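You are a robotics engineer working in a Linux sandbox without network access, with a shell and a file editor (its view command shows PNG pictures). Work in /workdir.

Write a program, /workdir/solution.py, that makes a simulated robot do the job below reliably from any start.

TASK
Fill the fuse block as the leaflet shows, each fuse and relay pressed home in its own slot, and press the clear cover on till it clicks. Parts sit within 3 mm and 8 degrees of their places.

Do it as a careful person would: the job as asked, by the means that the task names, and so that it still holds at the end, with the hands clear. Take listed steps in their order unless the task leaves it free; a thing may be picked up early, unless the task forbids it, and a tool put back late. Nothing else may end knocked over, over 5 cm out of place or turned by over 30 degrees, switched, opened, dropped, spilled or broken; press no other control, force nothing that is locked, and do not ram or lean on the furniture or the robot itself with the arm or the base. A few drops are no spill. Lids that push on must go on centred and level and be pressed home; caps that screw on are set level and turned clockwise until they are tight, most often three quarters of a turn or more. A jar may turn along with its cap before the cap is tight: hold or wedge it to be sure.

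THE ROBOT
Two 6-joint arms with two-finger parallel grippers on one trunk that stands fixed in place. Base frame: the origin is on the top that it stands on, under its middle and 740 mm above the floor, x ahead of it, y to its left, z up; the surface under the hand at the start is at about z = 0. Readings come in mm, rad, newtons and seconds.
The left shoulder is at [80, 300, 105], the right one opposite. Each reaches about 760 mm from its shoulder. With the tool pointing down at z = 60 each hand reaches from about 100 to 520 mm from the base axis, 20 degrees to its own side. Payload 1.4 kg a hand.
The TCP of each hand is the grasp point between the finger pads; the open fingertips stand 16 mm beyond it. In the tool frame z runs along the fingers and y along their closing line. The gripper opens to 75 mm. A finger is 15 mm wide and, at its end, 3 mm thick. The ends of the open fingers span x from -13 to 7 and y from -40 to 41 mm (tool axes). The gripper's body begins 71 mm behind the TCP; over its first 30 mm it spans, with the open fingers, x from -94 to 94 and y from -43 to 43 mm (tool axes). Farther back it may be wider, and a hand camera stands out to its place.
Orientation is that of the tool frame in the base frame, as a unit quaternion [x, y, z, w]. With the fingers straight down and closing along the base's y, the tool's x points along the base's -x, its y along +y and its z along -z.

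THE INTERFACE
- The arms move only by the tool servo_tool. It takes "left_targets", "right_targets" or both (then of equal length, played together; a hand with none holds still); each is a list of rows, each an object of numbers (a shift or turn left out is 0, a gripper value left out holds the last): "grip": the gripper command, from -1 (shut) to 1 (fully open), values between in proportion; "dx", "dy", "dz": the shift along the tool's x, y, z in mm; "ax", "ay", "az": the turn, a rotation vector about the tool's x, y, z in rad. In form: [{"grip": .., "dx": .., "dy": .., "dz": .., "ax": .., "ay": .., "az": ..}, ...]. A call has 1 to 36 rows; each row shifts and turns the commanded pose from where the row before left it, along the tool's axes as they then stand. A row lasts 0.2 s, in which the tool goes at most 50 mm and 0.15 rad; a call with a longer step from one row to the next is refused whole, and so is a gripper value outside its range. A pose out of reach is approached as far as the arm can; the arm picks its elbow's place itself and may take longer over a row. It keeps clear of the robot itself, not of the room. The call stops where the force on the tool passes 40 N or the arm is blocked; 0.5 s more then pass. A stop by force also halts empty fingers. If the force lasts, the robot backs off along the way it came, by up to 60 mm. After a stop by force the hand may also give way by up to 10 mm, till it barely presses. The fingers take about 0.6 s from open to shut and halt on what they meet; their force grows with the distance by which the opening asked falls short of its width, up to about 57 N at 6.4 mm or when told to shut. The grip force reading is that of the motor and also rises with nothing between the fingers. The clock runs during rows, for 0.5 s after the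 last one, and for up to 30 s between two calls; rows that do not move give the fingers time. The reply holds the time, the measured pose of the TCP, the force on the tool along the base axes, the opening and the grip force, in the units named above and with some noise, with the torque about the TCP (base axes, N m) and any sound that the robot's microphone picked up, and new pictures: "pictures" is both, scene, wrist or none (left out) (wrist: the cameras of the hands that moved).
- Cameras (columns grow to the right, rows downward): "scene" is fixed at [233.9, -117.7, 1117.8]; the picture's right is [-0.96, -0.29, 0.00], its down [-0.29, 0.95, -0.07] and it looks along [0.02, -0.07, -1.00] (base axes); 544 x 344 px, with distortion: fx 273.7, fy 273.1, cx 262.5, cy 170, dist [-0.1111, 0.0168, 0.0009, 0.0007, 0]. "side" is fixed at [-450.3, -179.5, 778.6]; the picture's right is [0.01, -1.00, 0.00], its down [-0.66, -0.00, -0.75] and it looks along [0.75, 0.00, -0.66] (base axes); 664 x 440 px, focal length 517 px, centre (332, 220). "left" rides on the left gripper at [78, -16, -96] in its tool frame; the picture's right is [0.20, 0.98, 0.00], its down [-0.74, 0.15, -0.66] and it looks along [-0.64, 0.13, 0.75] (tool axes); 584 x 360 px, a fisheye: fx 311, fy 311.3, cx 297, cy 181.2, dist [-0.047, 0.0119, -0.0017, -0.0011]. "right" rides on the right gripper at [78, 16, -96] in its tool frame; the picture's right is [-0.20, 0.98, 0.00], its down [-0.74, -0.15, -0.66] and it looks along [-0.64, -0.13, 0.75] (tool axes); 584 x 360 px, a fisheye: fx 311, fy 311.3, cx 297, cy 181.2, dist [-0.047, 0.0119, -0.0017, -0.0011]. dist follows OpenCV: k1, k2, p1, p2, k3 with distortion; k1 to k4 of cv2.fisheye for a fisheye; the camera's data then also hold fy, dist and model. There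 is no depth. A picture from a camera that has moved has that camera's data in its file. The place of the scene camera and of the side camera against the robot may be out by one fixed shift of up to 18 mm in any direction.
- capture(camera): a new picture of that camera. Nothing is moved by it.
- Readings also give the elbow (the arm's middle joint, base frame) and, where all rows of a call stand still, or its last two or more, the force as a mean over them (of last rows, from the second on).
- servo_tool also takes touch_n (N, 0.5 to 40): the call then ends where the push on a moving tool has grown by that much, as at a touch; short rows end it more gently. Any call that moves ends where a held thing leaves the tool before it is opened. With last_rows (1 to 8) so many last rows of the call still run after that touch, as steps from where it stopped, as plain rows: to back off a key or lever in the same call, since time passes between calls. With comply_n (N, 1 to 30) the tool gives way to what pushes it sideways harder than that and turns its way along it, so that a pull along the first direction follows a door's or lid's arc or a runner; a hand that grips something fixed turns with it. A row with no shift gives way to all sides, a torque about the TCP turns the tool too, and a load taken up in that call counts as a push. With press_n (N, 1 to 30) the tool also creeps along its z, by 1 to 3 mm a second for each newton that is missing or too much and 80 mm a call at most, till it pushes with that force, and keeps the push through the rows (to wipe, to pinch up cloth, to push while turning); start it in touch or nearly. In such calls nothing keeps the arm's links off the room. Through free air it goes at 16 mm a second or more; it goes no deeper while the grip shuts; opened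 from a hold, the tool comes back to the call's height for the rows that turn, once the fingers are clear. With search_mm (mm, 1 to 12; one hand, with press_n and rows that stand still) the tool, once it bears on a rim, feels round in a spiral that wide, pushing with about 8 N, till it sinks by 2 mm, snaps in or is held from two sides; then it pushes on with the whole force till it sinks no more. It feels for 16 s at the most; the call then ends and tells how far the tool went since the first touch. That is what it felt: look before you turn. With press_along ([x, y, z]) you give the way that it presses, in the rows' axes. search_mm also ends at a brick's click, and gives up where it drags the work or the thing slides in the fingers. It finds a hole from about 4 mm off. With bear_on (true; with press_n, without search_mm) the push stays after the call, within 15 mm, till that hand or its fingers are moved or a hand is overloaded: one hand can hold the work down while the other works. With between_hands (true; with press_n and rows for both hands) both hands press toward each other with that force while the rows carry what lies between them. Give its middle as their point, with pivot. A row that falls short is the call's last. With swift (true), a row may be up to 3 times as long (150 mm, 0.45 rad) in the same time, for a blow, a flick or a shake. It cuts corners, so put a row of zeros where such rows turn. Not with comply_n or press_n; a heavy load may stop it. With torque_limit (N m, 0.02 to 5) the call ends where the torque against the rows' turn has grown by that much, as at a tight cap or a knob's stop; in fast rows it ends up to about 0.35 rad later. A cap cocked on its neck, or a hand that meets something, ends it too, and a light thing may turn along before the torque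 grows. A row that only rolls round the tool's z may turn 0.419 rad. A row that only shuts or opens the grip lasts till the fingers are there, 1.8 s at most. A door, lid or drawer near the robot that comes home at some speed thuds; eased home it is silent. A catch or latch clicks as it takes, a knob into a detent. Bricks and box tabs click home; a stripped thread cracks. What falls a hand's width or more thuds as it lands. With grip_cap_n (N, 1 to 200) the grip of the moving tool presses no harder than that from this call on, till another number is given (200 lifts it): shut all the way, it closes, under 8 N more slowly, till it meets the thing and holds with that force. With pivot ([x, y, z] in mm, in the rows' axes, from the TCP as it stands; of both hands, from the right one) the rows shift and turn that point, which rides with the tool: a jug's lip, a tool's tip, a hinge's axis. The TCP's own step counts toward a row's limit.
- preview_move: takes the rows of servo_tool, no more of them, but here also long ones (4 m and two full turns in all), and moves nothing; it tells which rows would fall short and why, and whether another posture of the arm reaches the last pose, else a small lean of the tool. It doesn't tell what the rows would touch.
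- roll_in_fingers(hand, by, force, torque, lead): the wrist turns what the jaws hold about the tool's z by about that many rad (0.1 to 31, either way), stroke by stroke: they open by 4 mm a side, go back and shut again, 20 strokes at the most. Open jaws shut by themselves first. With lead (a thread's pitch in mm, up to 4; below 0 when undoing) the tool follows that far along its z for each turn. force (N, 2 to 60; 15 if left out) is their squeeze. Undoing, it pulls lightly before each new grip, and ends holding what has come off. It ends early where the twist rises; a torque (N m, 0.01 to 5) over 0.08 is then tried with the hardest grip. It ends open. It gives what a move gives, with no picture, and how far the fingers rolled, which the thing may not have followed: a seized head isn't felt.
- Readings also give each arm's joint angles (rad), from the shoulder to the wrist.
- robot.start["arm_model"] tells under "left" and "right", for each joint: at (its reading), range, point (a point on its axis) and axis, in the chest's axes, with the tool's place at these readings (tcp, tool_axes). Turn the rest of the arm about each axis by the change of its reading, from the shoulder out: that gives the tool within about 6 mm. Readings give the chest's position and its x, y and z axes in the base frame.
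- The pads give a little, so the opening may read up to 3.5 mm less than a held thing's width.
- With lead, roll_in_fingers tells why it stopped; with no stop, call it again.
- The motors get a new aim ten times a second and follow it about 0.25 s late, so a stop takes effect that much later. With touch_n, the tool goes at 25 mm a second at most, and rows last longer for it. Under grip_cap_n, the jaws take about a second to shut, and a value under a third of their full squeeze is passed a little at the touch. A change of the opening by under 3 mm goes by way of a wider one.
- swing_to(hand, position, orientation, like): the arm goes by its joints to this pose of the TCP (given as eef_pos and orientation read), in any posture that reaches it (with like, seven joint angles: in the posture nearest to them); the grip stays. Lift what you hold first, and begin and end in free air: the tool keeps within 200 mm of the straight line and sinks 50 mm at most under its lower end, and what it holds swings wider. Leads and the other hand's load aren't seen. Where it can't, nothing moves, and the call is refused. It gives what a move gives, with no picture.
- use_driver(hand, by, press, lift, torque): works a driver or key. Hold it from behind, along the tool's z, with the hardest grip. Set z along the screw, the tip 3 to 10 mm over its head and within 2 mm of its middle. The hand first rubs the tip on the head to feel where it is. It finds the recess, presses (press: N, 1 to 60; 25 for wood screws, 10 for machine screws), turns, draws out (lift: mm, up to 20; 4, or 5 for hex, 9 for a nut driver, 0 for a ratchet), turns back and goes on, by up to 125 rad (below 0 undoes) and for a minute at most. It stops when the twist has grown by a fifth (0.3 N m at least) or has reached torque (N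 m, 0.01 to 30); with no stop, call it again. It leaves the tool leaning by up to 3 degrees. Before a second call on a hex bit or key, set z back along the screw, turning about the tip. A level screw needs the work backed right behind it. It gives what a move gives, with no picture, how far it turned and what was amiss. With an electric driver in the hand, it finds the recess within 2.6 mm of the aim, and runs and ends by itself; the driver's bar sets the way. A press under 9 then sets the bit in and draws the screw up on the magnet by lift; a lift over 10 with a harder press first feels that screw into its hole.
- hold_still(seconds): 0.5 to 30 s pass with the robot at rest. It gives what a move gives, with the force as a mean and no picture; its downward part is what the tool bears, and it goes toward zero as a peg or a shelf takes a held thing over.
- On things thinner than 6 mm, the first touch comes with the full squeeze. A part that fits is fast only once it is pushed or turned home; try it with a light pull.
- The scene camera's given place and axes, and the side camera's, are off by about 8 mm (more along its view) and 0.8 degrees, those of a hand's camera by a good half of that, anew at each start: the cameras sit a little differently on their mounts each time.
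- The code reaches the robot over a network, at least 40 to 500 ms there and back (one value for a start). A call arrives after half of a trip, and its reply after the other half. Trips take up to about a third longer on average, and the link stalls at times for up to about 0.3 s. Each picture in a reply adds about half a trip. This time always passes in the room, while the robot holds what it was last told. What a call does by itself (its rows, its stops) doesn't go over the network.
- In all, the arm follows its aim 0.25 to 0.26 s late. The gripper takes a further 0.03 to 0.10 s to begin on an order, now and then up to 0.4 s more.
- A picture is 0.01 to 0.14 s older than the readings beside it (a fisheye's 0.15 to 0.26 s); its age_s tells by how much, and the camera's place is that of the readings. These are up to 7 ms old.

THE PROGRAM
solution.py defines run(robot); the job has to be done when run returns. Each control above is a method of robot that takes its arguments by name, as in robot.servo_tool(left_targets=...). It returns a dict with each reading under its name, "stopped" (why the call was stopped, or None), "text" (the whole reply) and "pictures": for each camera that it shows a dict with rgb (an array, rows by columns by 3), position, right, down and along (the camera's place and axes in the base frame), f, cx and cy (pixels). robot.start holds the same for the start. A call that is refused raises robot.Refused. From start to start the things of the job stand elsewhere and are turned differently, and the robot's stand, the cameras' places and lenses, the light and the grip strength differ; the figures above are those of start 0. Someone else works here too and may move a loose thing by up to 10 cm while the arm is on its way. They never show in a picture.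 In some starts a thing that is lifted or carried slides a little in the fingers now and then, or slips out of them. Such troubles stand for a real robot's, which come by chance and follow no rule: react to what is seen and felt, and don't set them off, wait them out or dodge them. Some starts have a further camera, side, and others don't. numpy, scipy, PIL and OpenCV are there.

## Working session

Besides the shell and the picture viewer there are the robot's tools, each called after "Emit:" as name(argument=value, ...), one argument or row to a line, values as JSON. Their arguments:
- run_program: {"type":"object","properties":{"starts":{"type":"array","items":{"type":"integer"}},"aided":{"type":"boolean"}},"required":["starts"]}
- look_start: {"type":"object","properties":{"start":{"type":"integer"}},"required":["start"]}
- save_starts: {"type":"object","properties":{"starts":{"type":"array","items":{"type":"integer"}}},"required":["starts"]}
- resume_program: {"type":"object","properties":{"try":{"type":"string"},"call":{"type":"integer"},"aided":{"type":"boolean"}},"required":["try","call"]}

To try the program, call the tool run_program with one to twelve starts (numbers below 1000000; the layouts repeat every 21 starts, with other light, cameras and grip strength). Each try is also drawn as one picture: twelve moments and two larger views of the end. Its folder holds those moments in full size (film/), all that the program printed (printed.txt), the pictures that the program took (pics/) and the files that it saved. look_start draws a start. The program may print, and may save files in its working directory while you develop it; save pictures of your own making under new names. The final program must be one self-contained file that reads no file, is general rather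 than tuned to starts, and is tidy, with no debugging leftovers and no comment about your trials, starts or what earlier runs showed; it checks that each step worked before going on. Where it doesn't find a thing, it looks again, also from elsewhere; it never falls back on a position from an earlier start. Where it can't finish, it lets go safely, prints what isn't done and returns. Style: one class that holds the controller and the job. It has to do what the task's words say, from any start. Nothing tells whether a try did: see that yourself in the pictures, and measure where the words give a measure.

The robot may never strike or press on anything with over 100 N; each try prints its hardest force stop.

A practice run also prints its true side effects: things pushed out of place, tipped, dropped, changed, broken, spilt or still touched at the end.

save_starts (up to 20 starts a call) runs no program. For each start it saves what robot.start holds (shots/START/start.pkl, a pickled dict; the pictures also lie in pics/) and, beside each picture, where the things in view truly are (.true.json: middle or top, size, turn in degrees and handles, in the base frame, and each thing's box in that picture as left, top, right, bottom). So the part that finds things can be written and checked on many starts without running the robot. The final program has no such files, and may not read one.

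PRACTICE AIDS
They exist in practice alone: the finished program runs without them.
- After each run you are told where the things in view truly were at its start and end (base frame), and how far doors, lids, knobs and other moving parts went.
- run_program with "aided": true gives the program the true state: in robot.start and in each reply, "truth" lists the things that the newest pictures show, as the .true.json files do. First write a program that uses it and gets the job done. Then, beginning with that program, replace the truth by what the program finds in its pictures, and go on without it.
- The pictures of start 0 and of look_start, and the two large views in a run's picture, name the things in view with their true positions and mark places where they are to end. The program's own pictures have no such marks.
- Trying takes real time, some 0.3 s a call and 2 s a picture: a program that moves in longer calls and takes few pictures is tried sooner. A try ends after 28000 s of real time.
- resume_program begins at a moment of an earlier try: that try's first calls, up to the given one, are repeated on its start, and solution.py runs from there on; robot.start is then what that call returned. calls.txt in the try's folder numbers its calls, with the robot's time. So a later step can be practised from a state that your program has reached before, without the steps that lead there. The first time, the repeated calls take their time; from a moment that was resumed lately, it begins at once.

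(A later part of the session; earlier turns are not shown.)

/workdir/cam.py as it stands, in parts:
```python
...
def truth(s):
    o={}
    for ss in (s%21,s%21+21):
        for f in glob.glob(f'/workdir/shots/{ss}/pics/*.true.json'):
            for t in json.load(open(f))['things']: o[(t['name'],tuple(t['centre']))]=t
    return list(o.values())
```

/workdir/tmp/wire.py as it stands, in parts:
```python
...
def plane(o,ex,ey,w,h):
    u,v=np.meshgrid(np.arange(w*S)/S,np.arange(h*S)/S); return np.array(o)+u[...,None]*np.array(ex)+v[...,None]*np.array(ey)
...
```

View /workdir/tmp/m.png

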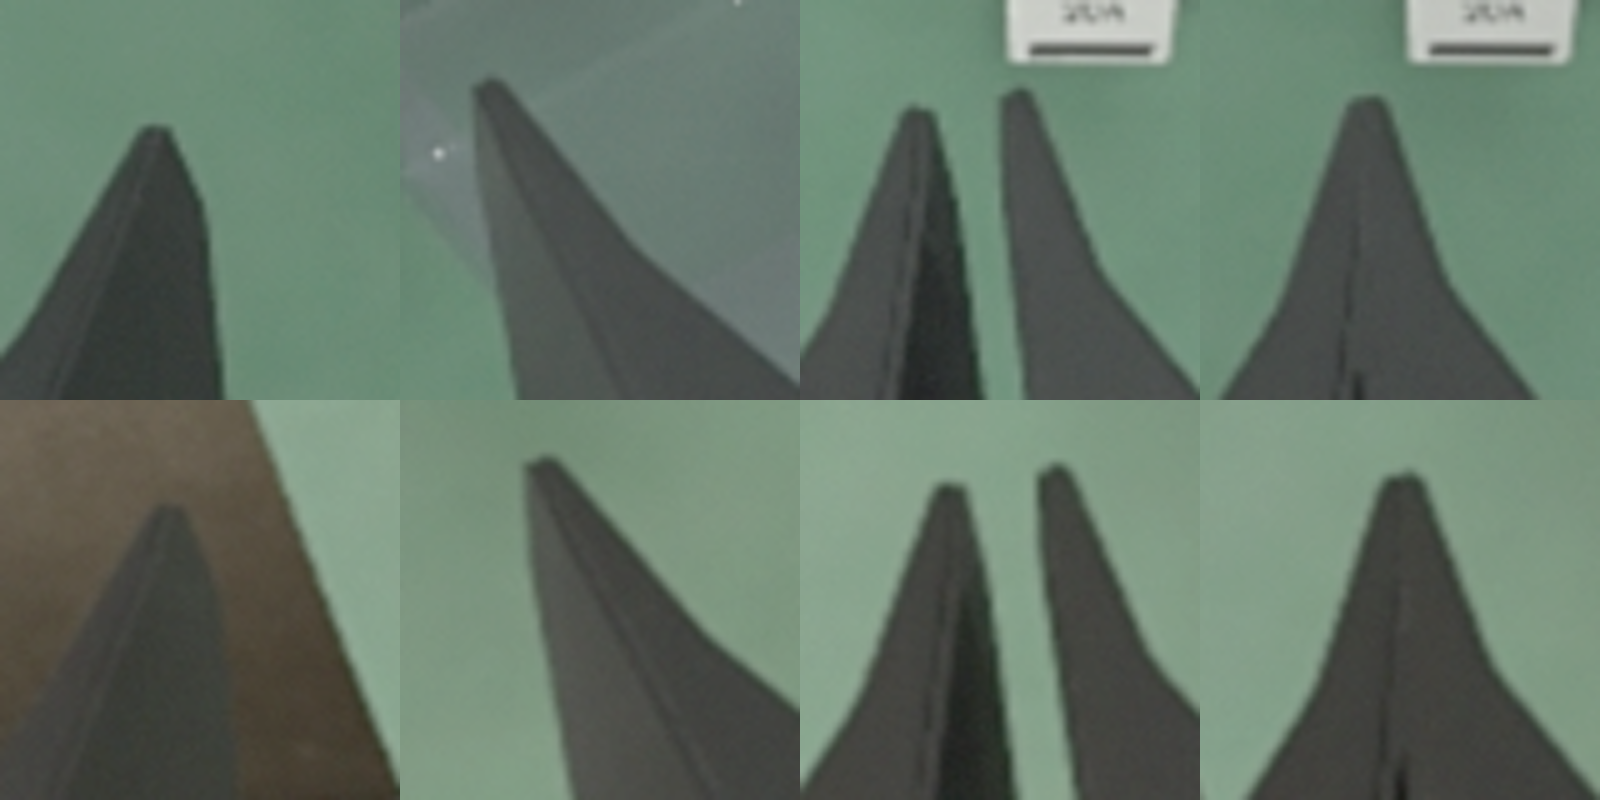

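```bash
cd /workdir; mkdir -p src; cat > src/a_head.py <<'E'
"""Fills the fuse block as its leaflet shows and presses the clear cover on.

Lengths are in mm and angles in rad; a pose is a 4 x 4 matrix in the base frame.
"""
from itertools import product
from types import SimpleNamespace as Record

import cv2
import numpy as np
from scipy.optimize import least_squares
from scipy.spatial.transform import Rotation

DEG = np.pi / 180
X, Y, Z = np.eye(3)

# The arms: joint ranges and link lengths.
LOWER = np.array([-2.5, -1.535, 0.035, -1.535, -1.535, -2.059])
UPPER = np.array([2.5, 2.059, 3.054, 1.535, 1.535, 2.059])
LINKS = np.array([[0, 0, 0], [20, 0, 0], [0, 0, 264], [-60, 0, 245], [0, 0, 74], [0, 0, 0]], float)
AXES = (2, 1, 1, 1, 0, 2)
WRIST_TO_TCP = np.array([44, 0, 166.3])

# The gripper, in the tool frame.
FULL_OPENING = 75.0
TIP = np.array([1.0, 0, 16])
TIP_MARK = np.array([6.0, 0.5, 15.3])
FINGER_PROFILE = (  # z, x of the back edge, thickness; the front edge is straight
    (16, -4, 3), (10, -8, 4), (4, -13, 5), (-6, -22, 7), (-16, -32, 11), (-26, -43, 15), (-36, -54, 19),
    (-48, -75, 23), (-56, -98, 25), (-70, -98, 25))
FINGER_FRONT = 6.5

# The block, in a frame on the middle of its face: x along the rows, y toward the relays.
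FACE_Z, LEDGE_Z, PLATE_Z = 44.0, 32.0, 10.0
FACE_SIZE, BODY_SIZE, PLATE_SIZE = (189, 118), (198, 128), (260, 148)
PLAN = (  # the leaflet's steps in order: kind, colour and place of each part
    ("small", "red", -70, -41), ("small", "blue", -35, -41), ("small", "yellow", 0, -41),
    ("small", "blue", 35, -41), ("small", "red", 70, -41),
    ("maxi", "green", -58, -10), ("maxi", "orange", 0, -10), ("maxi", "green", 58, -10),
    ("relay", "white", -58, 35), ("relay", "grey", 0, 35), ("relay", "grey", 58, 35))
SOCKETS = {  # printed pad, and its slots as x, y, width, depth
    "small": ((23.4, 9.6), ((-4.67, 0, 5.8, 1.4), (4.67, 0, 5.8, 1.4))),
    "maxi": ((33.2, 13.3), ((-8.2, 0, 8.5, 1.4), (8.2, 0, 8.5, 1.4))),
    "relay": ((32, 32), ((0, 8.5, 6.7, 1.4), (0, -8.35, 1.4, 6.7), (-8.4, 0, 1.4, 6.7), (8.4, 0, 1.4, 6.7)))}
MAP_SCALE, MAP_SIZE = 3, (220, 150)


def turn(vector):
    """The rotation matrix of a rotation vector."""
    return cv2.Rodrigues(np.asarray(vector, float))[0]


def turn_vector(matrix):
    return Rotation.from_matrix(matrix[:3, :3]).as_rotvec()


def pose(place=(0, 0, 0), axes=None):
    result = np.eye(4)
    result[:3, 3] = place
    if axes is not None:
        result[:3, :3] = axes
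    return result


def nudge(values):
    """The pose of a shift and a rotation vector."""
    return pose(values[:3], turn(values[3:6]))


def difference(a, b):
    """Shift and rotation vector that lead from pose a to pose b, in the axes of a."""
    step = inverse(a) @ b
    return np.r_[step[:3, 3], turn_vector(step)]


def inverse(frame):
    return pose(-frame[:3, 3] @ frame[:3, :3], frame[:3, :3].T)


def apply(frame, points):
    return np.asarray(points, float) @ frame[:3, :3].T + frame[:3, 3]


def shifted(frame, shift):
    return pose(frame[:3, 3] + shift, frame[:3, :3])


def unit(vector):
    return vector / np.maximum(np.linalg.norm(vector, axis=-1, keepdims=True), 1e-9)


def heading(vector):
    return np.arctan2(vector[1], vector[0])


def downward(yaw, pitch=0.0, roll=0.0):
    """Tool axes with the fingers down, the camera looking along yaw and the tips pitched that way."""
    return turn(Z * yaw) @ turn(-Y * pitch) @ turn(X * roll) @ np.diag([-1.0, 1, -1])


def chain(base, joints):
    """The frames of the six joints and of the tool."""
    frames, place, axes = [], np.array(base, float), np.eye(3)
    for link, axis, angle in zip(LINKS, AXES, joints):
        place = place + axes @ link
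        axes = axes @ turn(np.eye(3)[axis] * angle)
        frames.append(pose(place, axes))
    return frames + [pose(place + axes @ WRIST_TO_TCP, axes)]


def solve_joints(base, tool):
    """The joint angles that put the tool at a pose, or None where it is too far."""
    wrist = apply(tool, -WRIST_TO_TCP) - base
    swing = heading(wrist)
    local = turn(-Z * swing) @ tool[:3, :3]
    pitch = np.arctan2(local[0, 2], local[2, 2]) % (2 * np.pi)
    out = np.hypot(wrist[0], wrist[1]) - LINKS[1, 0] - LINKS[4, 2] * np.sin(pitch)
    up = wrist[2] - LINKS[4, 2] * np.cos(pitch)
    upper, fore = LINKS[2, 2], np.linalg.norm(LINKS[3])
    cosine = (out ** 2 + up ** 2 - upper ** 2 - fore ** 2) / (2 * upper * fore)
    if abs(cosine) > 1:
        return None
    bend = np.arccos(cosine)
    shoulder = np.arctan2(out, up) - np.arctan2(fore * np.sin(bend), upper + fore * cosine)
    elbow = bend + np.arctan2(-LINKS[3, 0], LINKS[3, 2])
    return np.array([swing, shoulder, elbow, pitch - shoulder - elbow,
                     -np.arcsin(np.clip(local[1, 2], -1, 1)), np.arctan2(local[1, 0], local[1, 1])])


def slopes(function, values, step=1e-4):
    """The Jacobian of a function, by differences."""
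    here = function(values)
    return np.stack([(function(values + step * e) - here) / step for e in np.eye(len(values))], -1)


def project(view, points, camera=None):
    """The pixels at which a view shows points."""
    camera = view.pose if camera is None else camera
    local = (np.asarray(points, float) - camera[:3, 3]) @ camera[:3, :3]
    x, y, z, k = local[..., 0], local[..., 1], local[..., 2], view.dist
    if view.fisheye:
        radius = np.hypot(x, y) + 1e-9
        angle = np.minimum(np.arctan2(radius, z), 1.5)
        square = angle * angle
        scale = angle * (1 + square * (k[0] + square * (k[1] + square * (k[2] + square * k[3])))) / radius
        a, b = x * scale, y * scale
    else:
        a, b = x / np.maximum(z, 1), y / np.maximum(z, 1)
        square = np.minimum(a * a + b * b, 2.5)
        scale = 1 + square * (k[0] + square * (k[1] + square * k[4]))
        a, b = (a * scale + 2 * k[2] * a * b + k[3] * (square + 2 * a * a),
                b * scale + 2 * k[3] * a * b + k[2] * (square + 2 * b * b))
    return np.stack([a, b], -1) * view.focal + view.centre


def rays(view, pixels):
    """The directions in which a view sees pixels."""
    flat = (np.asarray(pixels, float) - view.centre) / view.focal
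    bent = np.linalg.norm(flat, axis=-1) + 1e-9
    true, k = bent, view.dist
    for _ in range(10):
        square = true * true
        true = bent / (1 + square * (k[0] + square * (k[1] + square * (k[2] + square * k[3]) * view.fisheye)))
    angle = true if view.fisheye else np.arctan(true)
    local = np.concatenate([flat * (np.sin(angle) / bent)[..., None], np.cos(angle)[..., None]], -1)
    return local @ view.pose[:3, :3].T


def on_level(view, pixels, height):
    """Where the rays through pixels meet a level plane."""
    way, eye = rays(view, pixels), view.pose[:3, 3]
    return eye + way * ((height - eye[2]) / np.minimum(way[..., 2], -1e-3))[..., None]


def sample(image, pixels, outside=0.0):
    """An image's values at fractional pixels."""
    flat = np.asarray(pixels, np.float32).reshape(-1, 2)
    spots = np.resize(flat, (-(-len(flat) // 256), 256, 2))
    values = cv2.remap(image, spots, None, cv2.INTER_LINEAR, borderValue=(outside,) * 4)
    return values.reshape((-1,) + image.shape[2:])[:len(flat)].reshape(np.shape(pixels)[:-1] + image.shape[2:])


def grid(size, scale):
    """The points of a level raster around the origin; rows run along y and columns along x."""
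    x, y = ((np.arange(round(s * scale)) + 0.5) / scale - s / 2 for s in size)
    return np.stack(np.broadcast_arrays(x[None], y[:, None], 0.0), -1)


def best_match(image, template):
    """Score and fractional offset from the image's middle at which a template fits best."""
    scores = np.nan_to_num(cv2.matchTemplate(image, template, cv2.TM_CCOEFF_NORMED))
    _, score, _, (column, row) = cv2.minMaxLoc(scores)
    offset = np.array([column, row]) - (np.array(scores.shape[::-1]) - 1) / 2
    for axis, (line, at) in enumerate(((scores[row], column), (scores[:, column], row))):
        if not 0 < at < len(line) - 1:
            return 0.0, offset
        offset[axis] += (line[at - 1] - line[at + 1]) / min(2 * (line[at - 1] - 2 * line[at] + line[at + 1]), -1e-9)
    return score, offset


def corners(low, high):
    return np.array(list(product(*zip(low, high))), float)


def solid(frame, low, high):
    """An obstacle: the box between two corners in a frame."""
    low, high = np.array(low, float), np.array(high, float)
    return inverse(frame @ pose((low + high) / 2)), (high - low) / 2


def distance_to_solids(points, solids):
    result = np.full(len(points), np.inf)
    for to_box, half in solids:
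        beyond = np.abs(apply(to_box, points)) - half
        result = np.minimum(result, np.linalg.norm(np.maximum(beyond, 0), axis=1) + np.minimum(beyond.max(1), 0))
    return result


def distance_to_rod(points, start, end):
    along = np.clip((points - start) @ (end - start) / ((end - start) @ (end - start)), 0, 1)
    return np.linalg.norm(points - start - along[:, None] * (end - start), axis=1)


class Setback(Exception):
    """A step did not work."""


E
cat > src/b_motion.py <<'E'
class FuseBlockJob:
    """The controller of both arms, and the job that they do."""

    def __init__(self, robot):
        self.robot = robot
        self.reply = robot.start
        self.random = np.random.default_rng(0)
        self.arms = [self.make_arm(name, sign) for name, sign in (("right", 1), ("left", -1))]
        self.worker = self.helper = None
        self.block = self.leaflet = self.cover = None
        self.holders, self.parts, self.sightings = [], [], []
        self.face, self.face_patches = self.draw_face()

    # ---- The arms' state ----

    def make_arm(self, name, sign):
        model = self.reply["arm_model"][name]
        base = np.array([*np.round(model["point"][0][:2], -1), round(self.reply["chest position"][2])])
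        arm = Record(name=name, sign=sign, base=base, offsets=np.zeros(6), mount_error=np.zeros(6),
                     opening=FULL_OPENING, load=np.zeros((0, 3)), tip_pixels=[], calibrated=False)
        arm.command = self.joints(arm)
        arm.mount = inverse(chain(base, arm.command)[-1]) @ self.make_view(self.reply["pictures"][name]).pose
        return arm

    def joints(self, arm):
        """The joint readings, with both arms counted alike and sharpened by the finer reading of the TCP."""
        read = self.reply[arm.name + "_joint angles"]
        joints = np.array([arm.sign * read[0], read[1], read[3], read[4],
                           arm.sign * (read[5] - np.pi / 2), arm.sign * read[6]])
        lever = self.levers(arm, joints)[:3]
        missing = self.reply[arm.name + "_eef_pos"] - chain(arm.base, joints)[-1][:3, 3]
        return joints + lever.T @ np.linalg.solve(lever @ lever.T + 1e4 * np.eye(3), missing)

    @staticmethod
    def levers(arm, joints, point=(0, 0, 0)):
        """How a point of the tool shifts, and how the tool turns, with each joint."""
        frames = chain(arm.base, joints)
        axes = np.array([frame[:3, axis] for frame, axis in zip(frames, AXES)])
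        arms = apply(frames[-1], point) - np.array([frame[:3, 3] for frame in frames[:-1]])
        return np.vstack([np.cross(axes, arms).T, axes.T])

    def tool(self, arm, joints=None):
        """The true pose of the tool."""
        return chain(arm.base, (self.joints(arm) if joints is None else joints) + arm.offsets)[-1]

    def camera(self, arm, joints=None):
        return self.tool(arm, joints) @ arm.mount @ nudge(arm.mount_error)

    @staticmethod
    def joints_for(arm, tool, spare=0.04):
        """The joint readings at which the tool truly has a pose, or None if it is out of reach."""
        joints = solve_joints(arm.base, tool)
        if joints is None:
            return None
        joints = joints - arm.offsets
        inside = (joints > LOWER + spare).all() and (joints < UPPER - spare).all() and joints[2] > 0.45
        return joints if inside else None

    def width(self, arm):
        return self.reply[arm.name + "_width"]

    # ---- Keeping clear ----

    @staticmethod
    def finger_points(opening):
        points = []
        for z, back, thickness in FINGER_PROFILE:
            for x in np.linspace(back, FINGER_FRONT, 2 + int((FINGER_FRONT - back) / 12)):
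                points += [(x, side * (opening / 2 + y), z) for side in (-1, 1) for y in (0, thickness)]
        return np.array(points)

    def hand_points(self, arm, opening):
        """Points on the outside of the gripper and its camera, in the tool frame."""
        body = [(x, y, z) for x in np.linspace(-92, 8, 5) for y in np.linspace(-43, 43, 5) for z in (-60, -95)]
        eye = arm.mount[:3, 3]
        stalk = np.linspace((-10, 0, -105), eye, 5)
        housing = apply(arm.mount, corners((-13, -13, -22), (13, 13, 3)))
        return np.vstack([self.finger_points(opening), body, stalk, housing])

    @staticmethod
    def link_balls(arm, joints):
        """Balls that hold the arm's links, from the elbow to the gripper's motor: middles and radii."""
        frames = chain(arm.base, joints)
        forearm = apply(frames[2], np.linspace((-60, 0, 0), (-60, 0, 245), 6))
        wrist = np.vstack([frames[3][:3, 3], apply(frames[3], [(-45, 0, 74), (0, 0, 74)]),
                           apply(frames[5], [(0, 0, 30), (0, 0, 60)])])
        return np.vstack([forearm, wrist]), np.r_[np.full(6, 42), 42, 38, 38, 32, 32]

    def room(self, arm, joints, solids, hand):
        """How far the arm stays from the solids and from the rest of the robot."""
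        true = joints + arm.offsets
        frames = chain(arm.base, true)
        balls, radii = self.link_balls(arm, true)
        points = np.vstack([apply(frames[-1], hand), balls])
        radii = np.r_[np.zeros(len(hand)), radii]
        gaps = distance_to_solids(points, solids)
        gaps = np.minimum(gaps, distance_to_rod(points, 0 * Z, 1200 * Z) - 40)
        gaps = np.minimum(gaps, distance_to_rod(points, 0 * Z, 60 * Z) - 52)
        for other in self.arms:
            post = distance_to_rod(points, other.base * (1, 1, 0), other.base) - 48
            if other is arm:
                post = np.minimum(post, distance_to_rod(points, frames[1][:3, 3], frames[2][:3, 3]) - 38)
                post[len(hand):len(hand) + 7] = np.inf
            else:
                theirs = chain(other.base, other.command)
                spine = [frame[:3, 3] for frame in theirs[1:4]] + [apply(theirs[-1], (0, 0, -50))]
                for start, end, radius in zip(spine, spine[1:], (50, 80, 115)):
                    post = np.minimum(post, distance_to_rod(points, start, end) - radius)
            gaps = np.minimum(gaps, post)
        return (gaps - radii).min()

    def furniture(self):
        """The solids that the arm passes over on its way, taken tall enough for any part on them."""
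        solids = [solid(pose(), (-2000, -2000, -100), (2000, 2000, 40))]
        if self.block is not None:
            solids.append(solid(self.block, (-100, -65, -FACE_Z), (100, 65, 30)))
        if self.cover is not None:
            solids.append(solid(self.cover, (-105, -70, 0), (105, 70, 68)))
        return solids + self.leaflet_solids()

    def leaflet_solids(self):
        if self.leaflet is None:
            return []
        board = self.leaflet @ pose(axes=turn(-X * 27 * DEG))
        return [solid(board, (-213, -2, -10), (213, 150, 300))]

    # ---- Moving ----

    def send(self, arm, path, still=0, **options):
        """Plays joint readings as rows of the tool, in as many calls as it takes; False if it was stopped."""
        frames = [chain(arm.base, joints)[-1] for joints in [arm.command] + list(path)]
        rows = [dict(zip(("dx", "dy", "dz", "ax", "ay", "az"), map(float, difference(a, b))))
                for a, b in zip(frames, frames[1:])] + [{"dx": 0.0} for _ in range(still)]
        rows[0]["grip"] = 2 * arm.opening / FULL_OPENING - 1
        pictures = options.pop("pictures", "none")
        for first in range(0, len(rows), 36):
            last = first + 36 >= len(rows)
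            self.reply = self.robot.servo_tool(**{arm.name + "_targets": rows[first:first + 36]},
                                               pictures=pictures if last else "none", **options)
            if self.reply["stopped"]:
                arm.command = self.joints(arm)
                return False
        if len(path):
            arm.command = path[-1]
        return True

    @staticmethod
    def in_steps(arm, start, goal, stride=30.0, twist=0.13):
        """The joint readings on the straight way between two postures, a row apart."""
        count = 1
        while True:
            path = np.linspace(start, goal, count + 1)
            frames = [chain(arm.base, joints)[-1] for joints in path]
            steps = np.array([difference(a, b) for a, b in zip(frames, frames[1:])])
            excess = max(np.linalg.norm(steps[:, :3], axis=1).max() / stride,
                         np.linalg.norm(steps[:, 3:], axis=1).max() / twist)
            if excess <= 1:
                return list(path[1:])
            count = int(count * excess) + 1

    def route(self, arm, goal):
        """Postures that lead to the goal in free air, or None."""
        solids = self.furniture()
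        hand = np.vstack([self.hand_points(arm, max(arm.opening, self.width(arm))), arm.load])
        ends = [min(self.room(arm, joints, solids, hand), 15) - 2 for joints in (arm.command, goal)]

        def free(start, end):
            for joints in np.linspace(start, end, 2 + int(np.abs(end - start).max() / 0.05))[1:]:
                near = [np.abs(joints - end).max() for end in (arm.command, goal)]
                needed = min(13, *(gap + 40 * away for gap, away in zip(ends, near)))
                if self.room(arm, joints, solids, hand) < needed:
                    return False
            return True

        def raised(joints, by):
            return np.clip(joints + by * np.array([0, -0.35, 0, 0.1, 0, 0]), LOWER + 0.05, UPPER - 0.05)

        options = [[]] + [[raised((arm.command + goal) / 2, by)] for by in (0.4, 1)]
        options += [[raised(arm.command, by), raised(goal, by)] for by in (0.4, 1, 2)]
        for _ in range(60):
            between = arm.command + self.random.uniform() * (goal - arm.command) + self.random.normal(0, 0.35, 6)
            options.append([raised(between, self.random.uniform(0, 1.5))])
        for stops in options:
            stops = [arm.command] + stops + [goal]
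            if all(free(a, b) for a, b in zip(stops, stops[1:])):
                return stops
        return None

    def travel(self, arm, goal, **options):
        """Takes the arm through free air to a posture."""
        stops = self.route(arm, goal)
        if stops is None:
            raise Setback("there is no clear way")
        path = [joints for a, b in zip(stops, stops[1:]) for joints in self.in_steps(arm, a, b)]
        if not self.send(arm, path, **options):
            raise Setback("the arm was stopped on its way")

    def glide(self, arm, goal, stride=15.0, **options):
        """Takes the tool in a straight line to a pose; False if it was stopped."""
        start = self.tool(arm, arm.command)
        step = difference(start, goal)
        count = int(max(np.linalg.norm(step[:3]) / stride, np.linalg.norm(step[3:]) / 0.1)) + 1
        path = [self.joints_for(arm, start @ nudge(step * (i + 1) / count), 0.0) for i in range(count)]
        if any(joints is None for joints in path):
            raise Setback("a pose is out of reach")
        return self.send(arm, path, **options)

    def set_opening(self, arm, opening, **options):
        arm.opening = float(np.clip(opening, 0, FULL_OPENING))
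        self.send(arm, [], still=2, **options)

E
cat > src/c_calib.py <<'E'
    # ---- Pictures ----

    @staticmethod
    def make_view(picture):
        left, _, right = np.linalg.svd(np.stack([picture[key] for key in ("right", "down", "along")], 1))
        rgb = np.asarray(picture["rgb"], np.float32)
        return Record(rgb=rgb, grey=cv2.cvtColor(rgb, cv2.COLOR_RGB2GRAY),
                      pose=pose(picture["position"], left @ right),
                      focal=np.array([picture["f"], picture.get("fy", picture["f"])]),
                      centre=np.array([picture["cx"], picture["cy"]]),
                      dist=np.r_[picture.get("dist", ()), np.zeros(5)], fisheye=picture.get("model") == "fisheye",
                      arm=None, free=np.ones(rgb.shape[:2], np.float32))

    def look(self, arm):
        """A view from a hand's camera, taken at rest, with its true pose and the gripper masked out."""
        self.send(arm, [], still=1, pictures="wrist")
        view = self.make_view(self.reply["pictures"][arm.name])
        view.arm, view.joints, view.opening = arm, self.joints(arm), self.width(arm)
        view.pose = self.camera(arm, view.joints)
        self.mask_gripper(view)
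        return view

    def mask_gripper(self, view):
        arm = view.arm
        camera = arm.mount @ nudge(arm.mount_error)
        hidden = np.zeros(view.grey.shape, np.uint8)
        pieces = [np.array([(x, side * (view.opening / 2 + y), z) for z, back, thickness in pair
                            for x in (back, FINGER_FRONT) for y in (-0.5, thickness)])
                  for side in (-1, 1) for pair in zip(FINGER_PROFILE, FINGER_PROFILE[1:])]
        pieces += [corners((-98, y, -95), (9, y + 13, -55)) for y in range(-65, 65, 13)]
        for piece in pieces:
            cv2.fillConvexPoly(hidden, cv2.convexHull(np.round(project(view, piece, camera)).astype(np.int32)), 1)
        reach = 3 if arm.calibrated else 41
        view.free = 1 - cv2.dilate(hidden, np.ones((reach, reach), np.uint8)).astype(np.float32)

    def viewpoint(self, arm, target, distance, axes, up=0.25):
        """The posture that shows a target from a distance, `up` rad from the picture's middle, or None."""
        sight = axes @ arm.mount[:3, :3] @ (0, -np.sin(up), np.cos(up))
        joints = self.joints_for(arm, pose(target - distance * sight - axes @ arm.mount[:3, 3], axes), 0.06)
        if joints is None or sight[2] > -0.4:
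            return None
        hand = np.vstack([self.hand_points(arm, FULL_OPENING), arm.load])
        return joints if self.room(arm, joints, self.furniture(), hand) > (12 if arm.calibrated else 35) else None

    # ---- The block, and calibrating the arms on it ----

    @staticmethod
    def draw_face():
        """The block's face as its sockets are printed, and the patches of it that can be matched."""
        points = grid(MAP_SIZE, 4 * MAP_SCALE)
        face, patches = np.full(points.shape[:2], 22, np.float32), []

        def paint(x, y, width, depth, grey):
            face[np.ix_(np.abs(points[:, 0, 1] - y) < depth / 2, np.abs(points[0, :, 0] - x) < width / 2)] = grey

        for kind, _, x, y in PLAN:
            (width, depth), slots = SOCKETS[kind]
            paint(x, y, width, depth, 60)
            for dx, dy, wide, deep in slots:
                paint(x + dx, y + dy, wide + 2.4, deep + 2.4, 130)
                paint(x + dx, y + dy, wide, deep, 19)
            if kind == "relay":
                paint(x, y - 14.4, 22.2, 2.2, 175)
            patches.append((x, y + 1.5, width + 6, depth + 3))
        face = cv2.resize(face, None, fx=0.25, fy=0.25, interpolation=cv2.INTER_AREA)
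        return cv2.GaussianBlur(face, (0, 0), 1.5), patches

    def learn_labels(self, views):
        """Adds the printed labels to the face, so that it is known with the sockets filled."""
        points = apply(self.block, grid(MAP_SIZE, MAP_SCALE))
        total, weights = self.face * 1e-9, 1e-9
        for view in views:
            pixels = project(view, points, self.block @ view.in_block)
            sight = apply(self.block, view.in_block[:3, 3]) - points
            distance = np.linalg.norm(sight, axis=-1)
            weight = sample(view.free, pixels) * (sight[..., 2] / distance * (150 / distance) ** 2) ** 3
            total, weights = total + weight * sample(view.grey, pixels), weights + weight
        self.face = (total / weights).astype(np.float32)
        self.face_patches += [(x, y - SOCKETS[kind][0][1] / 2 - 5, 32, 9) for kind, _, x, y in PLAN]

    def search_block(self, view, middle, reach, yaws):
        """Score and pose of the best match of the whole block within reach of a place."""
        scale = 0.5
        points = grid(PLATE_SIZE, scale)
        template = np.zeros(points.shape[:2], np.float32)
        inside = (np.abs(points[..., :2]) < np.array(FACE_SIZE) / 2).all(-1)
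        face = cv2.GaussianBlur(self.face, (0, 0), 4)
        template[inside] = sample(face, (points[inside][:, :2] + np.array(MAP_SIZE) / 2) * MAP_SCALE)
        for kind, _, x, y in PLAN:
            template[(np.abs(points[..., :2] - (x, y - SOCKETS[kind][0][1] / 2 - 5, )) < (13, 2.5)).all(-1)] = 100
        template[~inside] = 80
        template = cv2.GaussianBlur(template, (0, 0), 1)[4:-4, 13:-13]
        area = grid(np.array(template.shape[::-1]) / scale + 2 * reach, scale)
        best = (-1.0, None)
        for yaw in yaws:
            frame = pose((*middle[:2], FACE_Z), turn(Z * yaw))
            pixels = project(view, apply(frame, area))
            image, free = sample(view.grey, pixels), sample(view.free, pixels)
            level = np.percentile(image[free > 0.5], 60) if free.max() > 0.5 else 1
            image = np.where(free > 0.5, np.minimum(image, 1.3 * level), 0.5 * level).astype(np.float32)
            score, offset = best_match(cv2.GaussianBlur(image, (0, 0), 0.7), template)
            if score > best[0]:
                best = (score, frame @ pose((*offset / scale, 0)))
        return best

    def sight_block(self, view, block, reaches=(4, 1.5)):
        """Fits the camera's pose in the block's frame to the printed face; False if too little of it shows."""
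        camera = inverse(block) @ view.pose
        for reach in reaches:
            points, pixels = [], []
            for x, y, width, depth in self.face_patches:
                patch = grid((width, depth), MAP_SCALE) + (x, y, 0)
                template = sample(self.face, (patch[..., :2] + np.array(MAP_SIZE) / 2) * MAP_SCALE - 0.5)
                window = grid((np.array(template.shape[::-1]) + 2 * round(reach * MAP_SCALE)) / MAP_SCALE, MAP_SCALE)
                score, offset = best_match(sample(view.grey, project(view, window + (x, y, 0), camera)), template)
                shift = np.r_[offset / MAP_SCALE, 0]
                if score > 0.7 and sample(view.free, project(view, patch[::3, ::3] + shift, camera)).min() > 0.5:
                    points.append((x, y, 0))
                    pixels.append(project(view, shift + (x, y, 0), camera))
            if len(points) < 5 or np.linalg.svd(points - np.mean(points, 0))[1][1] < 15:
                return False

            def misses(values, start=camera):
                return (project(view, points, start @ nudge(values)) - pixels).ravel()

            fit = least_squares(lambda values: np.r_[misses(values), values / (50, 50, 50, 0.3, 0.3, 0.3)],
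                                np.zeros(6), loss="cauchy", f_scale=0.5, x_scale=(1, 1, 1, 0.005, 0.005, 0.005))
            camera = camera @ nudge(fit.x)
        if np.median(np.abs(fit.fun[:-6])) > 0.3:
            return False
        view.in_block, view.spread = camera, 0.2 ** 2 * np.linalg.inv(fit.jac.T @ fit.jac)
        return True

    def find_fingertips(self, view):
        """Notes the pixels of the open fingertips, where they stand out from what is behind them."""
        arm = view.arm
        camera = arm.mount @ nudge(arm.mount_error)
        for side in (-1, 1):
            mark = (TIP_MARK + Y * FULL_OPENING / 2) * (1, side, 1)
            expected, behind = project(view, [mark, mark - 5 * Z], camera)
            along = unit(expected - behind)
            across = np.array([-along[1], along[0]])
            window = grid((70, 70), 4)
            pixels = expected + window[..., :1] * across - window[..., 1:2] * along
            image = sample(view.grey, pixels)
            dark, light = np.percentile(image[-40:], 10), np.percentile(image[:60], 20)
            if light < 1.8 * dark + 15 or np.percentile(image[:60], 90) > 1.3 * light:
                continue
            count, labels, stats, _ = cv2.connectedComponentsWithStats((image < (dark + light) / 2).astype(np.uint8))
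            finger = 1 + np.argmax(stats[1:, cv2.CC_STAT_AREA])
            top = stats[finger, cv2.CC_STAT_TOP]
            end = (labels == finger) & (np.arange(len(image)) < top + 12)[:, None]
            if 8 < top < 240 and 120 < end.sum() < 400:
                arm.tip_pixels.append((side, pixels[end].mean(0)))

    def adjust(self):
        """Fits the block's place, the joints' zeros and the cameras' mounts to all sightings so far."""
        arms = [arm for arm in self.arms if any(view.arm is arm for view in self.sightings)]
        start = np.r_[self.block[:2, 3], heading(self.block[:, 0]),
                      np.ravel([(arm.offsets, arm.mount_error) for arm in arms])]
        usual = np.tile(np.r_[np.full(6, 1.5 * DEG), np.full(3, 4.0), np.full(3, 0.6 * DEG)], len(arms))
        weights, tips = [], []
        for view in self.sightings:
            here = self.camera(view.arm, view.joints)
            play = slopes(lambda joints: difference(here, self.camera(view.arm, joints)), view.joints)
            play = play * DEG * np.array([0.13, 0.05, 0.05, 0.07, 0.07, 0.07])
            weights.append(np.linalg.cholesky(np.linalg.inv(view.spread + play @ play.T)).T)
        for arm, side in product(arms, (-1, 1)):
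            seen = [pixel for which, pixel in arm.tip_pixels if which == side]
            if seen:
                lens = next(view for view in self.sightings if view.arm is arm)
                tips.append((arm, lens, (TIP_MARK + Y * FULL_OPENING / 2) * (1, side, 1), np.median(seen, 0)))

        def misses(values):
            self.block = pose((*values[:2], FACE_Z), turn(Z * values[2]))
            for arm, own in zip(arms, values[3:].reshape(-1, 12)):
                arm.offsets, arm.mount_error = own[:6], own[6:]
            result = [weight @ difference(self.camera(view.arm, view.joints), self.block @ view.in_block)
                      for view, weight in zip(self.sightings, weights)]
            result += [(project(lens, mark, arm.mount @ nudge(arm.mount_error)) - pixel) / 0.3
                       for arm, lens, mark, pixel in tips]
            return np.concatenate(result + [values[3:] / usual])

        fit = least_squares(misses, start, loss="soft_l1", f_scale=2.0, x_scale=np.r_[5, 5, 0.02, usual], max_nfev=30)
        return np.sqrt(np.mean(misses(fit.x) ** 2))

    def calibration_posture(self, arm):
        """The posture showing the block that differs most from those in which this arm has seen it."""
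        used = [view.joints for view in self.sightings if view.arm is arm] + arm.tried
        options = []
        outward = heading(self.block[:3, 3] - arm.base)
        for _ in range(1500):
            axes = downward(outward + self.random.uniform(-2.0, 2.0), self.random.uniform(-0.5, 0.7),
                            self.random.uniform(-0.7, 0.7))
            joints = self.viewpoint(arm, self.block[:3, 3], self.random.uniform(170, 330), axes, 0.3)
            if joints is not None and apply(inverse(self.block), self.camera(arm, joints)[:3, 3])[2] > 120:
                options.append(joints)
            if len(options) == 40:
                break
        if not options:
            raise Setback("the %s hand cannot look at the block" % arm.name)
        if not used:
            return min(options, key=lambda joints: self.camera(arm, joints)[2, 2] + abs(joints[5]) / 3)
        return max(options, key=lambda joints: np.linalg.norm((used - joints) * (2, 2, 2, 2, 1.5, 0.8), axis=1).min())

    def calibrate(self, arm, wanted):
        """Looks at the block from many sides, to learn where the hand truly is for what its joints read."""
        self.set_opening(arm, FULL_OPENING)
        arm.tried, seen = [], 0
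        for _ in range(2 * wanted):
            arm.tried.append(self.calibration_posture(arm))
            try:
                self.travel(arm, arm.tried[-1], still=1)
            except Setback:
                continue
            view = self.look(arm)
            self.find_fingertips(view)
            yaw = heading(self.block[:, 0])
            wide = seen < 2
            _, block = self.search_block(view, self.block[:3, 3], 50 if wide else 20,
                                         yaw + DEG * (np.arange(-9, 10, 1.5) if wide else np.arange(-2, 3, 2)))
            if self.sight_block(view, block, (7, 3, 1.5)):
                self.sightings.append(view)
                self.adjust()
                seen += 1
                arm.calibrated = seen >= 4 and len({side for side, _ in arm.tip_pixels}) == 2
            if seen >= wanted and arm.calibrated:
                return
        if not arm.calibrated:
            raise Setback("the %s hand could not be calibrated on the block" % arm.name)

E
cat > build.sh <<'E'
cd /workdir; cat src/[a-z]_*.py > job.py
E
sh build.sh
cat > tmp/t_block.py <<'E'
import sys,time; sys.path[:0]=['/workdir','/workdir/tmp']
from job import *; from cam import truth; import pickle
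def true_block(s):
    tr=truth(s); out=[]
    f=[t for t in tr if t['name']=='fuse holder'][0]; a=f['yaw']*DEG
    return np.array(f['centre'][:2])+270*np.array([np.cos(a),np.sin(a)]),f['yaw']
if __name__=='__main__':
  for s in range(40):
    j=FuseBlockJob(Record(start=pickle.load(open(f'shots/{s}/start.pkl','rb'))))
    v=j.make_view(j.reply['pictures']['scene']); t=time.time()
    sc,b=j.search_block(v,np.array([300,0.]),480,np.arange(0,360,5)*DEG)
    tb,ty=true_block(s)
    print(s,round(sc,2),np.round(b[:2,3]),round(heading(b[:,0])/DEG),'|',np.round(b[:2,3]-tb),ty,round(time.time()-t,1))
E
python3 tmp/t_block.py
```

```text
0 0.49 [ 305. -146.] -45 | [4. 6.] -45.0 1.4
1 0.47 [ 293. -159.] -90 | [38. 11.] -90.0 1.5
2 0.57 [ 302. -245.] -90 | [ -3. -25.] -90.0 1.7
3 0.56 [ 374. -217.] -45 | [3. 6.] -45.0 1.6
4 0.6 [ 366. -221.] -45 | [-31. -32.] -38.0 1.5
5 0.59 [ 313. -210.] -90 | [64.  3.] -97.0 1.4
6 0.61 [ 376. -206.] -45 | [ 5. 17.] -45.0 1.5
7 0.48 [ 358. -192.] -45 | [22. -5.] -45.0 1.6
8 0.42 [ 377. -193.] -45 | [ 6. 30.] -45.0 1.6
9 0.53 [ 381. -231.] -45 | [10. -8.] -45.0 1.7
10 0.56 [ 394. -228.] -45 | [23. -5.] -45.0 1.7
11 0.55 [ 376. -175.] -45 | [40. 12.] -45.0 1.6
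12 0.65 [ 303. -208.] -90 | [-2. 12.] -90.0 1.5
13 0.58 [ 351. -214.] -45 | [-20.   9.] -45.0 1.4
14 0.57 [341. 281.] -90 | [36.  1.] -90.0 1.4
15 0.53 [ 380. -222.] -45 | [9. 1.] -45.0 1.4
16 0.57 [ 318. -135.] -90 | [ 13. -15.] -90.0 1.4
17 0.58 [ 376. -197.] -45 | [ 5. 26.] -45.0 1.4
18 0.59 [ 295. -196.] -90 | [-10.  24.] -90.0 1.4
19 0.62 [ 260. -173.] -90 | [ 5. -3.] -90.0 1.4
20 0.44 [ 345. -238.] -45 | [-26. -15.] -45.0 1.4
21 0.64 [ 289. -138.] -45 | [-12.  14.] -45.0 1.4
22 0.62 [ 271. -171.] -90 | [16. -1.] -90.0 1.5
23 0.58 [ 314. -210.] -90 | [ 9. 10.] -90.0 1.5
24 0.54 [ 392. -220.] -45 | [21.  3.] -45.0 1.5
25 0.61 [ 386. -222.] -45 | [-11. -32.] -38.0 1.4
26 0.62 [ 326. -220.] -90 | [77. -7.] -97.0 1.4
27 0.58 [ 374. -220.] -45 | [3. 3.] -45.0 1.5
28 0.62 [ 340. -189.] -45 | [ 4. -3.] -45.0 1.5
29 0.58 [ 375. -214.] -45 | [4. 9.] -45.0 1.6
30 0.61 [ 338. -217.] -45 | [-33.   6.] -45.0 1.6
31 0.54 [ 374. -204.] -45 | [ 3. 19.] -45.0 1.6
32 0.6 [ 336. -184.] -45 | [0. 3.] -45.0 1.5
33 0.57 [ 315. -224.] -90 | [10. -4.] -90.0 1.5
34 0.54 [ 375. -228.] -45 | [ 4. -6.] -45.0 1.4
35 0.59 [306. 256.] -90 | [  1. -24.] -90.0 1.4
36 0.54 [ 369. -204.] -45 | [-2. 19.] -45.0 1.4
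37 0.62 [301. -91.] -90 | [-4. 29.] -90.0 1.4
38 0.58 [ 379. -231.] -45 | [ 8. -8.] -45.0 1.3
39 0.63 [ 306. -243.] -90 | [  1. -23.] -90.0 1.4
```

```bash
cd /workdir; cat > src/d_scene.py <<'E'
    # ---- The table ----

    @staticmethod
    def balance(view, frame):
        """Adds to a view its colours as they would be with the mat at its usual green."""
        points = apply(frame, grid((900, 700), 0.1) * (1, 1, 0)) * (1, 1, 0)
        pixels = project(view, points)
        colours = sample(view.rgb, pixels)[sample(view.free, pixels) > 0.99]
        tints = np.log(colours[:, ::2] + 2) - np.log(colours[:, 1:2] + 2)
        green = (tints[:, 0] < -0.2) & (tints[:, 1] < -0.08) & (colours[:, 1] > 25)
        mat = np.median(colours[green], 0) if green.sum() > 30 else MAT
        view.colours = view.rgb * (MAT / mat).astype(np.float32)
        tint = np.log(view.colours[..., ::2] + 4) - np.log(view.colours[..., 1:2] + 4)
        view.off_mat = np.linalg.norm(tint - np.log((MAT[::2] + 4) / (MAT[1] + 4)), axis=-1).astype(np.float32)

    def find_leaflet(self, view, block):
        """The middle of the leaflet's lower edge: where white board rises from the mat behind the block."""
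        white = (view.off_mat > 0.2) & (view.colours.min(-1) > 1.5 * MAT[0])
        evidence = cv2.GaussianBlur((white * 1.0 - (view.off_mat < 0.15)).astype(np.float32) * view.free, (0, 0), 1)
        slope = np.array([0, np.sin(27 * DEG), np.cos(27 * DEG)])
        row, column = np.linspace(-200, 200, 21)[:, None] * X, np.linspace(10, 130, 9)[:, None] * slope
        points = np.vstack([row + 8 * slope, column - 203 * X, column + 203 * X,
                            row - 8 * Y, column - 220 * X, column + 220 * X])
        signs = np.repeat((1, -1), len(points) // 2)
        best = (-np.inf, block @ pose((0, 270, -FACE_Z)))
        for size, scale, yaws in (((500, 340), 1 / 8, np.arange(-24, 25, 2)), ((20, 16), 0.5, np.arange(-2, 2.1, 0.5))):
            middle, places = best[1], grid(size, scale).reshape(-1, 3)
            for yaw in yaws:
                axes = turn(Z * yaw * DEG)
                scores = sample(evidence, project(view, apply(middle, places[:, None] + points @ axes.T))) @ signs
                if scores.max() > best[0]:
                    best = (scores.max(), middle @ pose(places[scores.argmax()], axes))
        return best[0] / len(points), best[1]

E
python3 - <<'E'
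import re
s=open('/workdir/src/a_head.py').read()
s=s.replace("MAP_SCALE, MAP_SIZE = 3, (220, 150)\n","MAP_SCALE, MAP_SIZE = 3, (220, 150)\nMAT = np.array([72.0, 115, 84])\n")
open('/workdir/src/a_head.py','w').write(s)
E
sh build.sh
cat > tmp/t_leaf.py <<'E'
import sys,time; sys.path[:0]=['/workdir','/workdir/tmp']
from job import *; from cam import truth; import pickle
from t_block import true_block
for s in range(40):
    j=FuseBlockJob(Record(start=pickle.load(open(f'shots/{s}/start.pkl','rb'))))
    v=j.make_view(j.reply['pictures']['scene']); t=time.time()
    tb,ty=true_block(s)
    sc,b=j.search_block(v,tb,100,[round(ty/45)*45*DEG])
    j.balance(v,b); sc,l=j.find_leaflet(v,b)
    L=[t for t in truth(s) if t['name']=='leaflet'][0]; T=pose([*L['centre'][:2],0],turn(Z*L['yaw']*DEG))@pose((0,-96,0))
    d=difference(T,l); g=np.median((v.rgb/v.colours.clip(1e-3)).reshape(-1,3),0)
    w=np.median(sample(v.colours,project(v,apply(l,np.linspace(-200,200,21)[:,None]*X+[0,3,7]))),0)
    print(s,round(sc,2),np.round(d[:2]),round(d[5]/DEG,1),'in block',np.round(apply(inverse(b),l[:3,3])[:2]),'mat',np.round(g*MAT),'white',np.round(w),round(time.time()-t,1))
E
python3 tmp/t_leaf.py
```

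```text
0 0.72 [-5. 13.] 0.5 in block [-23. 225.] mat [ 75. 106.  82.] white [159. 184. 164.] 0.2
1 0.75 [-25.  45.] -0.5 in block [-107.  221.] mat [ 72. 106.  83.] white [170. 185. 165.] 0.2
2 0.74 [21. -0.] -0.0 in block [  5. 223.] mat [109. 143. 109.] white [131. 154. 140.] 0.2
3 0.98 [-3.  5.] 0.5 in block [-37. 187.] mat [ 83. 114.  88.] white [155. 176. 158.] 0.2
4 0.96 [-6. -5.] 0.5 in block [-21. 207.] mat [ 85. 119.  87.] white [172. 194. 179.] 0.2
5 0.67 [-11.  -1.] 1.0 in block [-109.  181.] mat [ 71. 106.  83.] white [164. 183. 164.] 0.2
6 0.97 [-8. 11.] 0.0 in block [  1. 213.] mat [ 73. 101.  81.] white [160. 182. 162.] 0.2
7 0.94 [19. 12.] 1.5 in block [  1. 217.] mat [ 71. 106.  84.] white [177. 199. 176.] 0.2
8 0.92 [-12.  25.] -1.0 in block [-51. 221.] mat [ 96. 137. 112.] white [140. 161. 141.] 0.2
9 0.94 [12. -2.] 0.5 in block [-47. 185.] mat [ 91. 125.  96.] white [150. 171. 153.] 0.2
10 0.69 [32. 13.] 0.0 in block [  5. 183.] mat [ 73. 108.  81.] white [153. 168. 152.] 0.2
11 0.86 [17. 41.] -0.5 in block [ 21. 211.] mat [ 67. 105.  85.] white [155. 172. 151.] 0.2
12 0.63 [-9. -7.] -0.5 in block [-85. 167.] mat [ 74. 106.  85.] white [165. 185. 163.] 0.2
13 0.97 [-19. -11.] 0.0 in block [  1. 215.] mat [ 77. 107.  82.] white [160. 182. 164.] 0.2
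14 0.5 [-23.  37.] 1.0 in block [-102.  224.] mat [ 90. 124.  90.] white [157. 178. 162.] 0.2
15 0.86 [8. 9.] -0.5 in block [  3. 197.] mat [123. 170. 126.] white [143. 168. 150.] 0.2
16 0.76 [15. 10.] -0.5 in block [  9. 193.] mat [116. 160. 125.] white [153. 177. 160.] 0.2
17 0.95 [-12.  20.] -1.0 in block [-73. 185.] mat [ 71. 103.  85.] white [151. 170. 150.] 0.2
18 0.54 [-22. -12.] -1.0 in block [-11. 217.] mat [ 87. 125.  96.] white [144. 163. 144.] 0.2
19 0.68 [0. 2.] 1.0 in block [ -9. 195.] mat [ 76. 110.  82.] white [155. 174. 156.] 0.2
20 0.91 [ -1. -32.] 0.0 in block [  5. 215.] mat [100. 139. 101.] white [140. 162. 148.] 0.2
21 0.98 [-17.  -2.] 0.0 in block [-19. 217.] mat [ 75. 120.  98.] white [156. 171. 153.] 0.2
22 0.79 [ 1. 13.] 0.5 in block [-93. 211.] mat [ 78. 121.  94.] white [161. 181. 162.] 0.2
23 0.6 [-5.  8.] -0.0 in block [ 13. 219.] mat [58. 92. 77.] white [157. 172. 155.] 0.2
24 0.97 [12. 16.] 1.0 in block [-37. 187.] mat [ 77. 118.  91.] white [158. 180. 162.] 0.2
25 0.97 [10.  7.] 0.5 in block [-19. 205.] mat [ 98. 130.  94.] white [157. 181. 167.] 0.2
26 0.71 [ 0. 19.] 0.0 in block [-107.  187.] mat [ 80. 112.  83.] white [163. 182. 166.] 0.2
27 0.95 [-3.  2.] -0.5 in block [ -3. 215.] mat [ 76. 108.  82.] white [167. 188. 169.] 0.2
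28 0.98 [ 3. -3.] 0.0 in block [ -1. 213.] mat [66. 96. 74.] white [170. 187. 167.] 0.2
29 0.96 [-6.  5.] 0.5 in block [-59. 217.] mat [ 70. 100.  76.] white [173. 198. 180.] 0.2
30 0.97 [-29. -21.] 0.5 in block [-47. 185.] mat [ 82. 115.  88.] white [159. 181. 164.] 0.2
31 0.95 [-12.  15.] 0.0 in block [ -7. 183.] mat [ 84. 113.  86.] white [149. 171. 153.] 0.2
32 0.96 [-1. -0.] -1.0 in block [ 23. 205.] mat [ 70. 112.  94.] white [159. 174. 154.] 0.2
33 0.73 [-2. 11.] -0.5 in block [-93. 173.] mat [ 74. 107.  85.] white [156. 173. 153.] 0.2
34 0.88 [ 6. -4.] -1.0 in block [ -1. 215.] mat [ 97. 135. 106.] white [150. 172. 155.] 0.2
35 0.49 [-22.  -2.] -0.0 in block [-125.  221.] mat [ 84. 116.  91.] white [154. 174. 156.] 0.2
36 0.9 [-12.  12.] -0.5 in block [  3. 195.] mat [ 89. 129. 108.] white [152. 174. 152.] 0.2
37 0.64 [-29.  -8.] -1.0 in block [ 11. 189.] mat [ 90. 128.  99.] white [143. 160. 144.] 0.2
38 0.95 [10. -5.] 0.0 in block [-77. 181.] mat [ 75. 111.  93.] white [161. 182. 159.] 0.3
39 0.86 [17.  0.] -0.0 in block [-19. 219.] mat [ 94. 122.  86.] white [139. 162. 148.] 0.2
```

```bash
cd /workdir; sed -i 's/MAT = np.array(\[72.0, 115, 84\])/MAT = np.array([81.0, 115, 93])/' src/a_head.py; sed -i 's/view.colours.min(-1) > 1.5 \* MAT\[0\]/view.colours.min(-1) > MAT[1]/' src/d_scene.py; sed -i 's/50 if wide else 20/70 if wide else 20/' src/c_calib.py
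cat > src/y_job.py <<'E'
    # ---- The job ----

    def park(self, arm):
        self.travel(arm, np.array([-arm.sign * 1.0, -0.6, 1.9, 1.2, 0, 0]))

    def get_bearings(self):
        """Finds the block and the leaflet, and calibrates the arm that is nearer to the block."""
        view = self.make_view(self.reply["pictures"]["scene"])
        _, self.block = self.search_block(view, np.array([300.0, 0]), 480, np.arange(0, 360, 5) * DEG)
        self.balance(view, self.block)
        _, self.leaflet = self.find_leaflet(view, self.block)
        behind = inverse(self.block) @ self.leaflet
        self.worker, self.helper = sorted(self.arms, key=lambda arm: np.linalg.norm(self.block[:3, 3] - arm.base))
        self.park(self.helper)
        self.calibrate(self.worker, 10)
        self.leaflet = self.block @ behind

E
sh build.sh
cat > devutil.py <<'E'
import sys,pickle,copy,time; sys.path[:0]=['/workdir','/workdir/tmp']
from job import *
import job
np.set_printoptions(precision=2,suppress=True,linewidth=200)
def slim(v):
    d={k:x for k,x in vars(v).items() if k not in('grey','colours','off_mat','arm','free','rgb')}
    d['rgb']=v.rgb.astype(np.uint8); d['free']=v.free.astype(np.uint8); d['arm']=v.arm.name if v.arm else None
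    return d
def fat(d):
    v=Record(**d); v.rgb=v.rgb.astype(np.float32); v.free=v.free.astype(np.float32); v.grey=cv2.cvtColor(v.rgb,cv2.COLOR_RGB2GRAY); return v
def all_truth(start):
    from cam import truth
    f=[t for t in start['truth'] if t['name']=='leaflet'][0]
    for s in range(21):
        T=truth(s)
        if sum(any(t['name']==u['name'] and t['centre']==u['centre'] for u in T) for t in start['truth'])>=len(start['truth'])-1: return s,T
E
cat > solution.py <<'E'
import sys; sys.path.insert(0,'/workdir')
from devutil import *
def run(robot):
    out=open('out.txt','w'); j=FuseBlockJob(robot); s,T=all_truth(robot.start)
    c=[t for t in T if 'cover' in t['name']][0]; j.cover=pose([*c['centre'][:2],0],turn(Z*c['yaw']*DEG))
    t0=time.process_time(); j.get_bearings(); shots=[]
    for arm in (j.worker,j.helper):
        if arm is j.helper: j.park(j.worker); j.calibrate(arm,10)
        print(arm.name,j.reply['t'],time.process_time()-t0,'rms',j.adjust(),len(j.sightings),len(arm.tried),'tips',len(arm.tip_pixels),j.block[:3,3],heading(j.block[:,0])/DEG,arm.offsets/DEG,arm.mount_error[:3],arm.mount_error[3:]/DEG,file=out,flush=True)
        for t in T:
            p=np.array(t['centre'])
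            if 'leaflet' in t['name'] or min(j.arms,key=lambda a:np.linalg.norm(a.base-p)+80*(a is j.helper)) is not arm: continue
            big='cover' in t['name'] or 'holder' in t['name']
            for side in(-1,1):
                best=None
                for i in range(400):
                    dist=j.random.uniform(130,200)+100*big; a=j.random.uniform(0,1.6)*side
                    q=j.viewpoint(arm,p,dist,downward(heading(p-arm.base)+a,j.random.uniform(-0.4,0.5),j.random.uniform(-0.3,0.3)),0.3)
                    if q is not None and (best is None or dist-20*abs(a)<best[0]): best=(dist-20*abs(a),q)
                if best is None: continue
                try: j.travel(arm,best[1],still=1)
                except Setback as e: print(t['name'],e,j.reply['stopped'],file=out); continue
                shots.append((t,slim(j.look(arm))))
    pickle.dump(dict(shots=shots,block=j.block,leaflet=j.leaflet,arms=j.arms,sightings=[slim(v) for v in j.sightings],layout=s),open('log.pkl','wb'))
E
```

```text
(no output)
```

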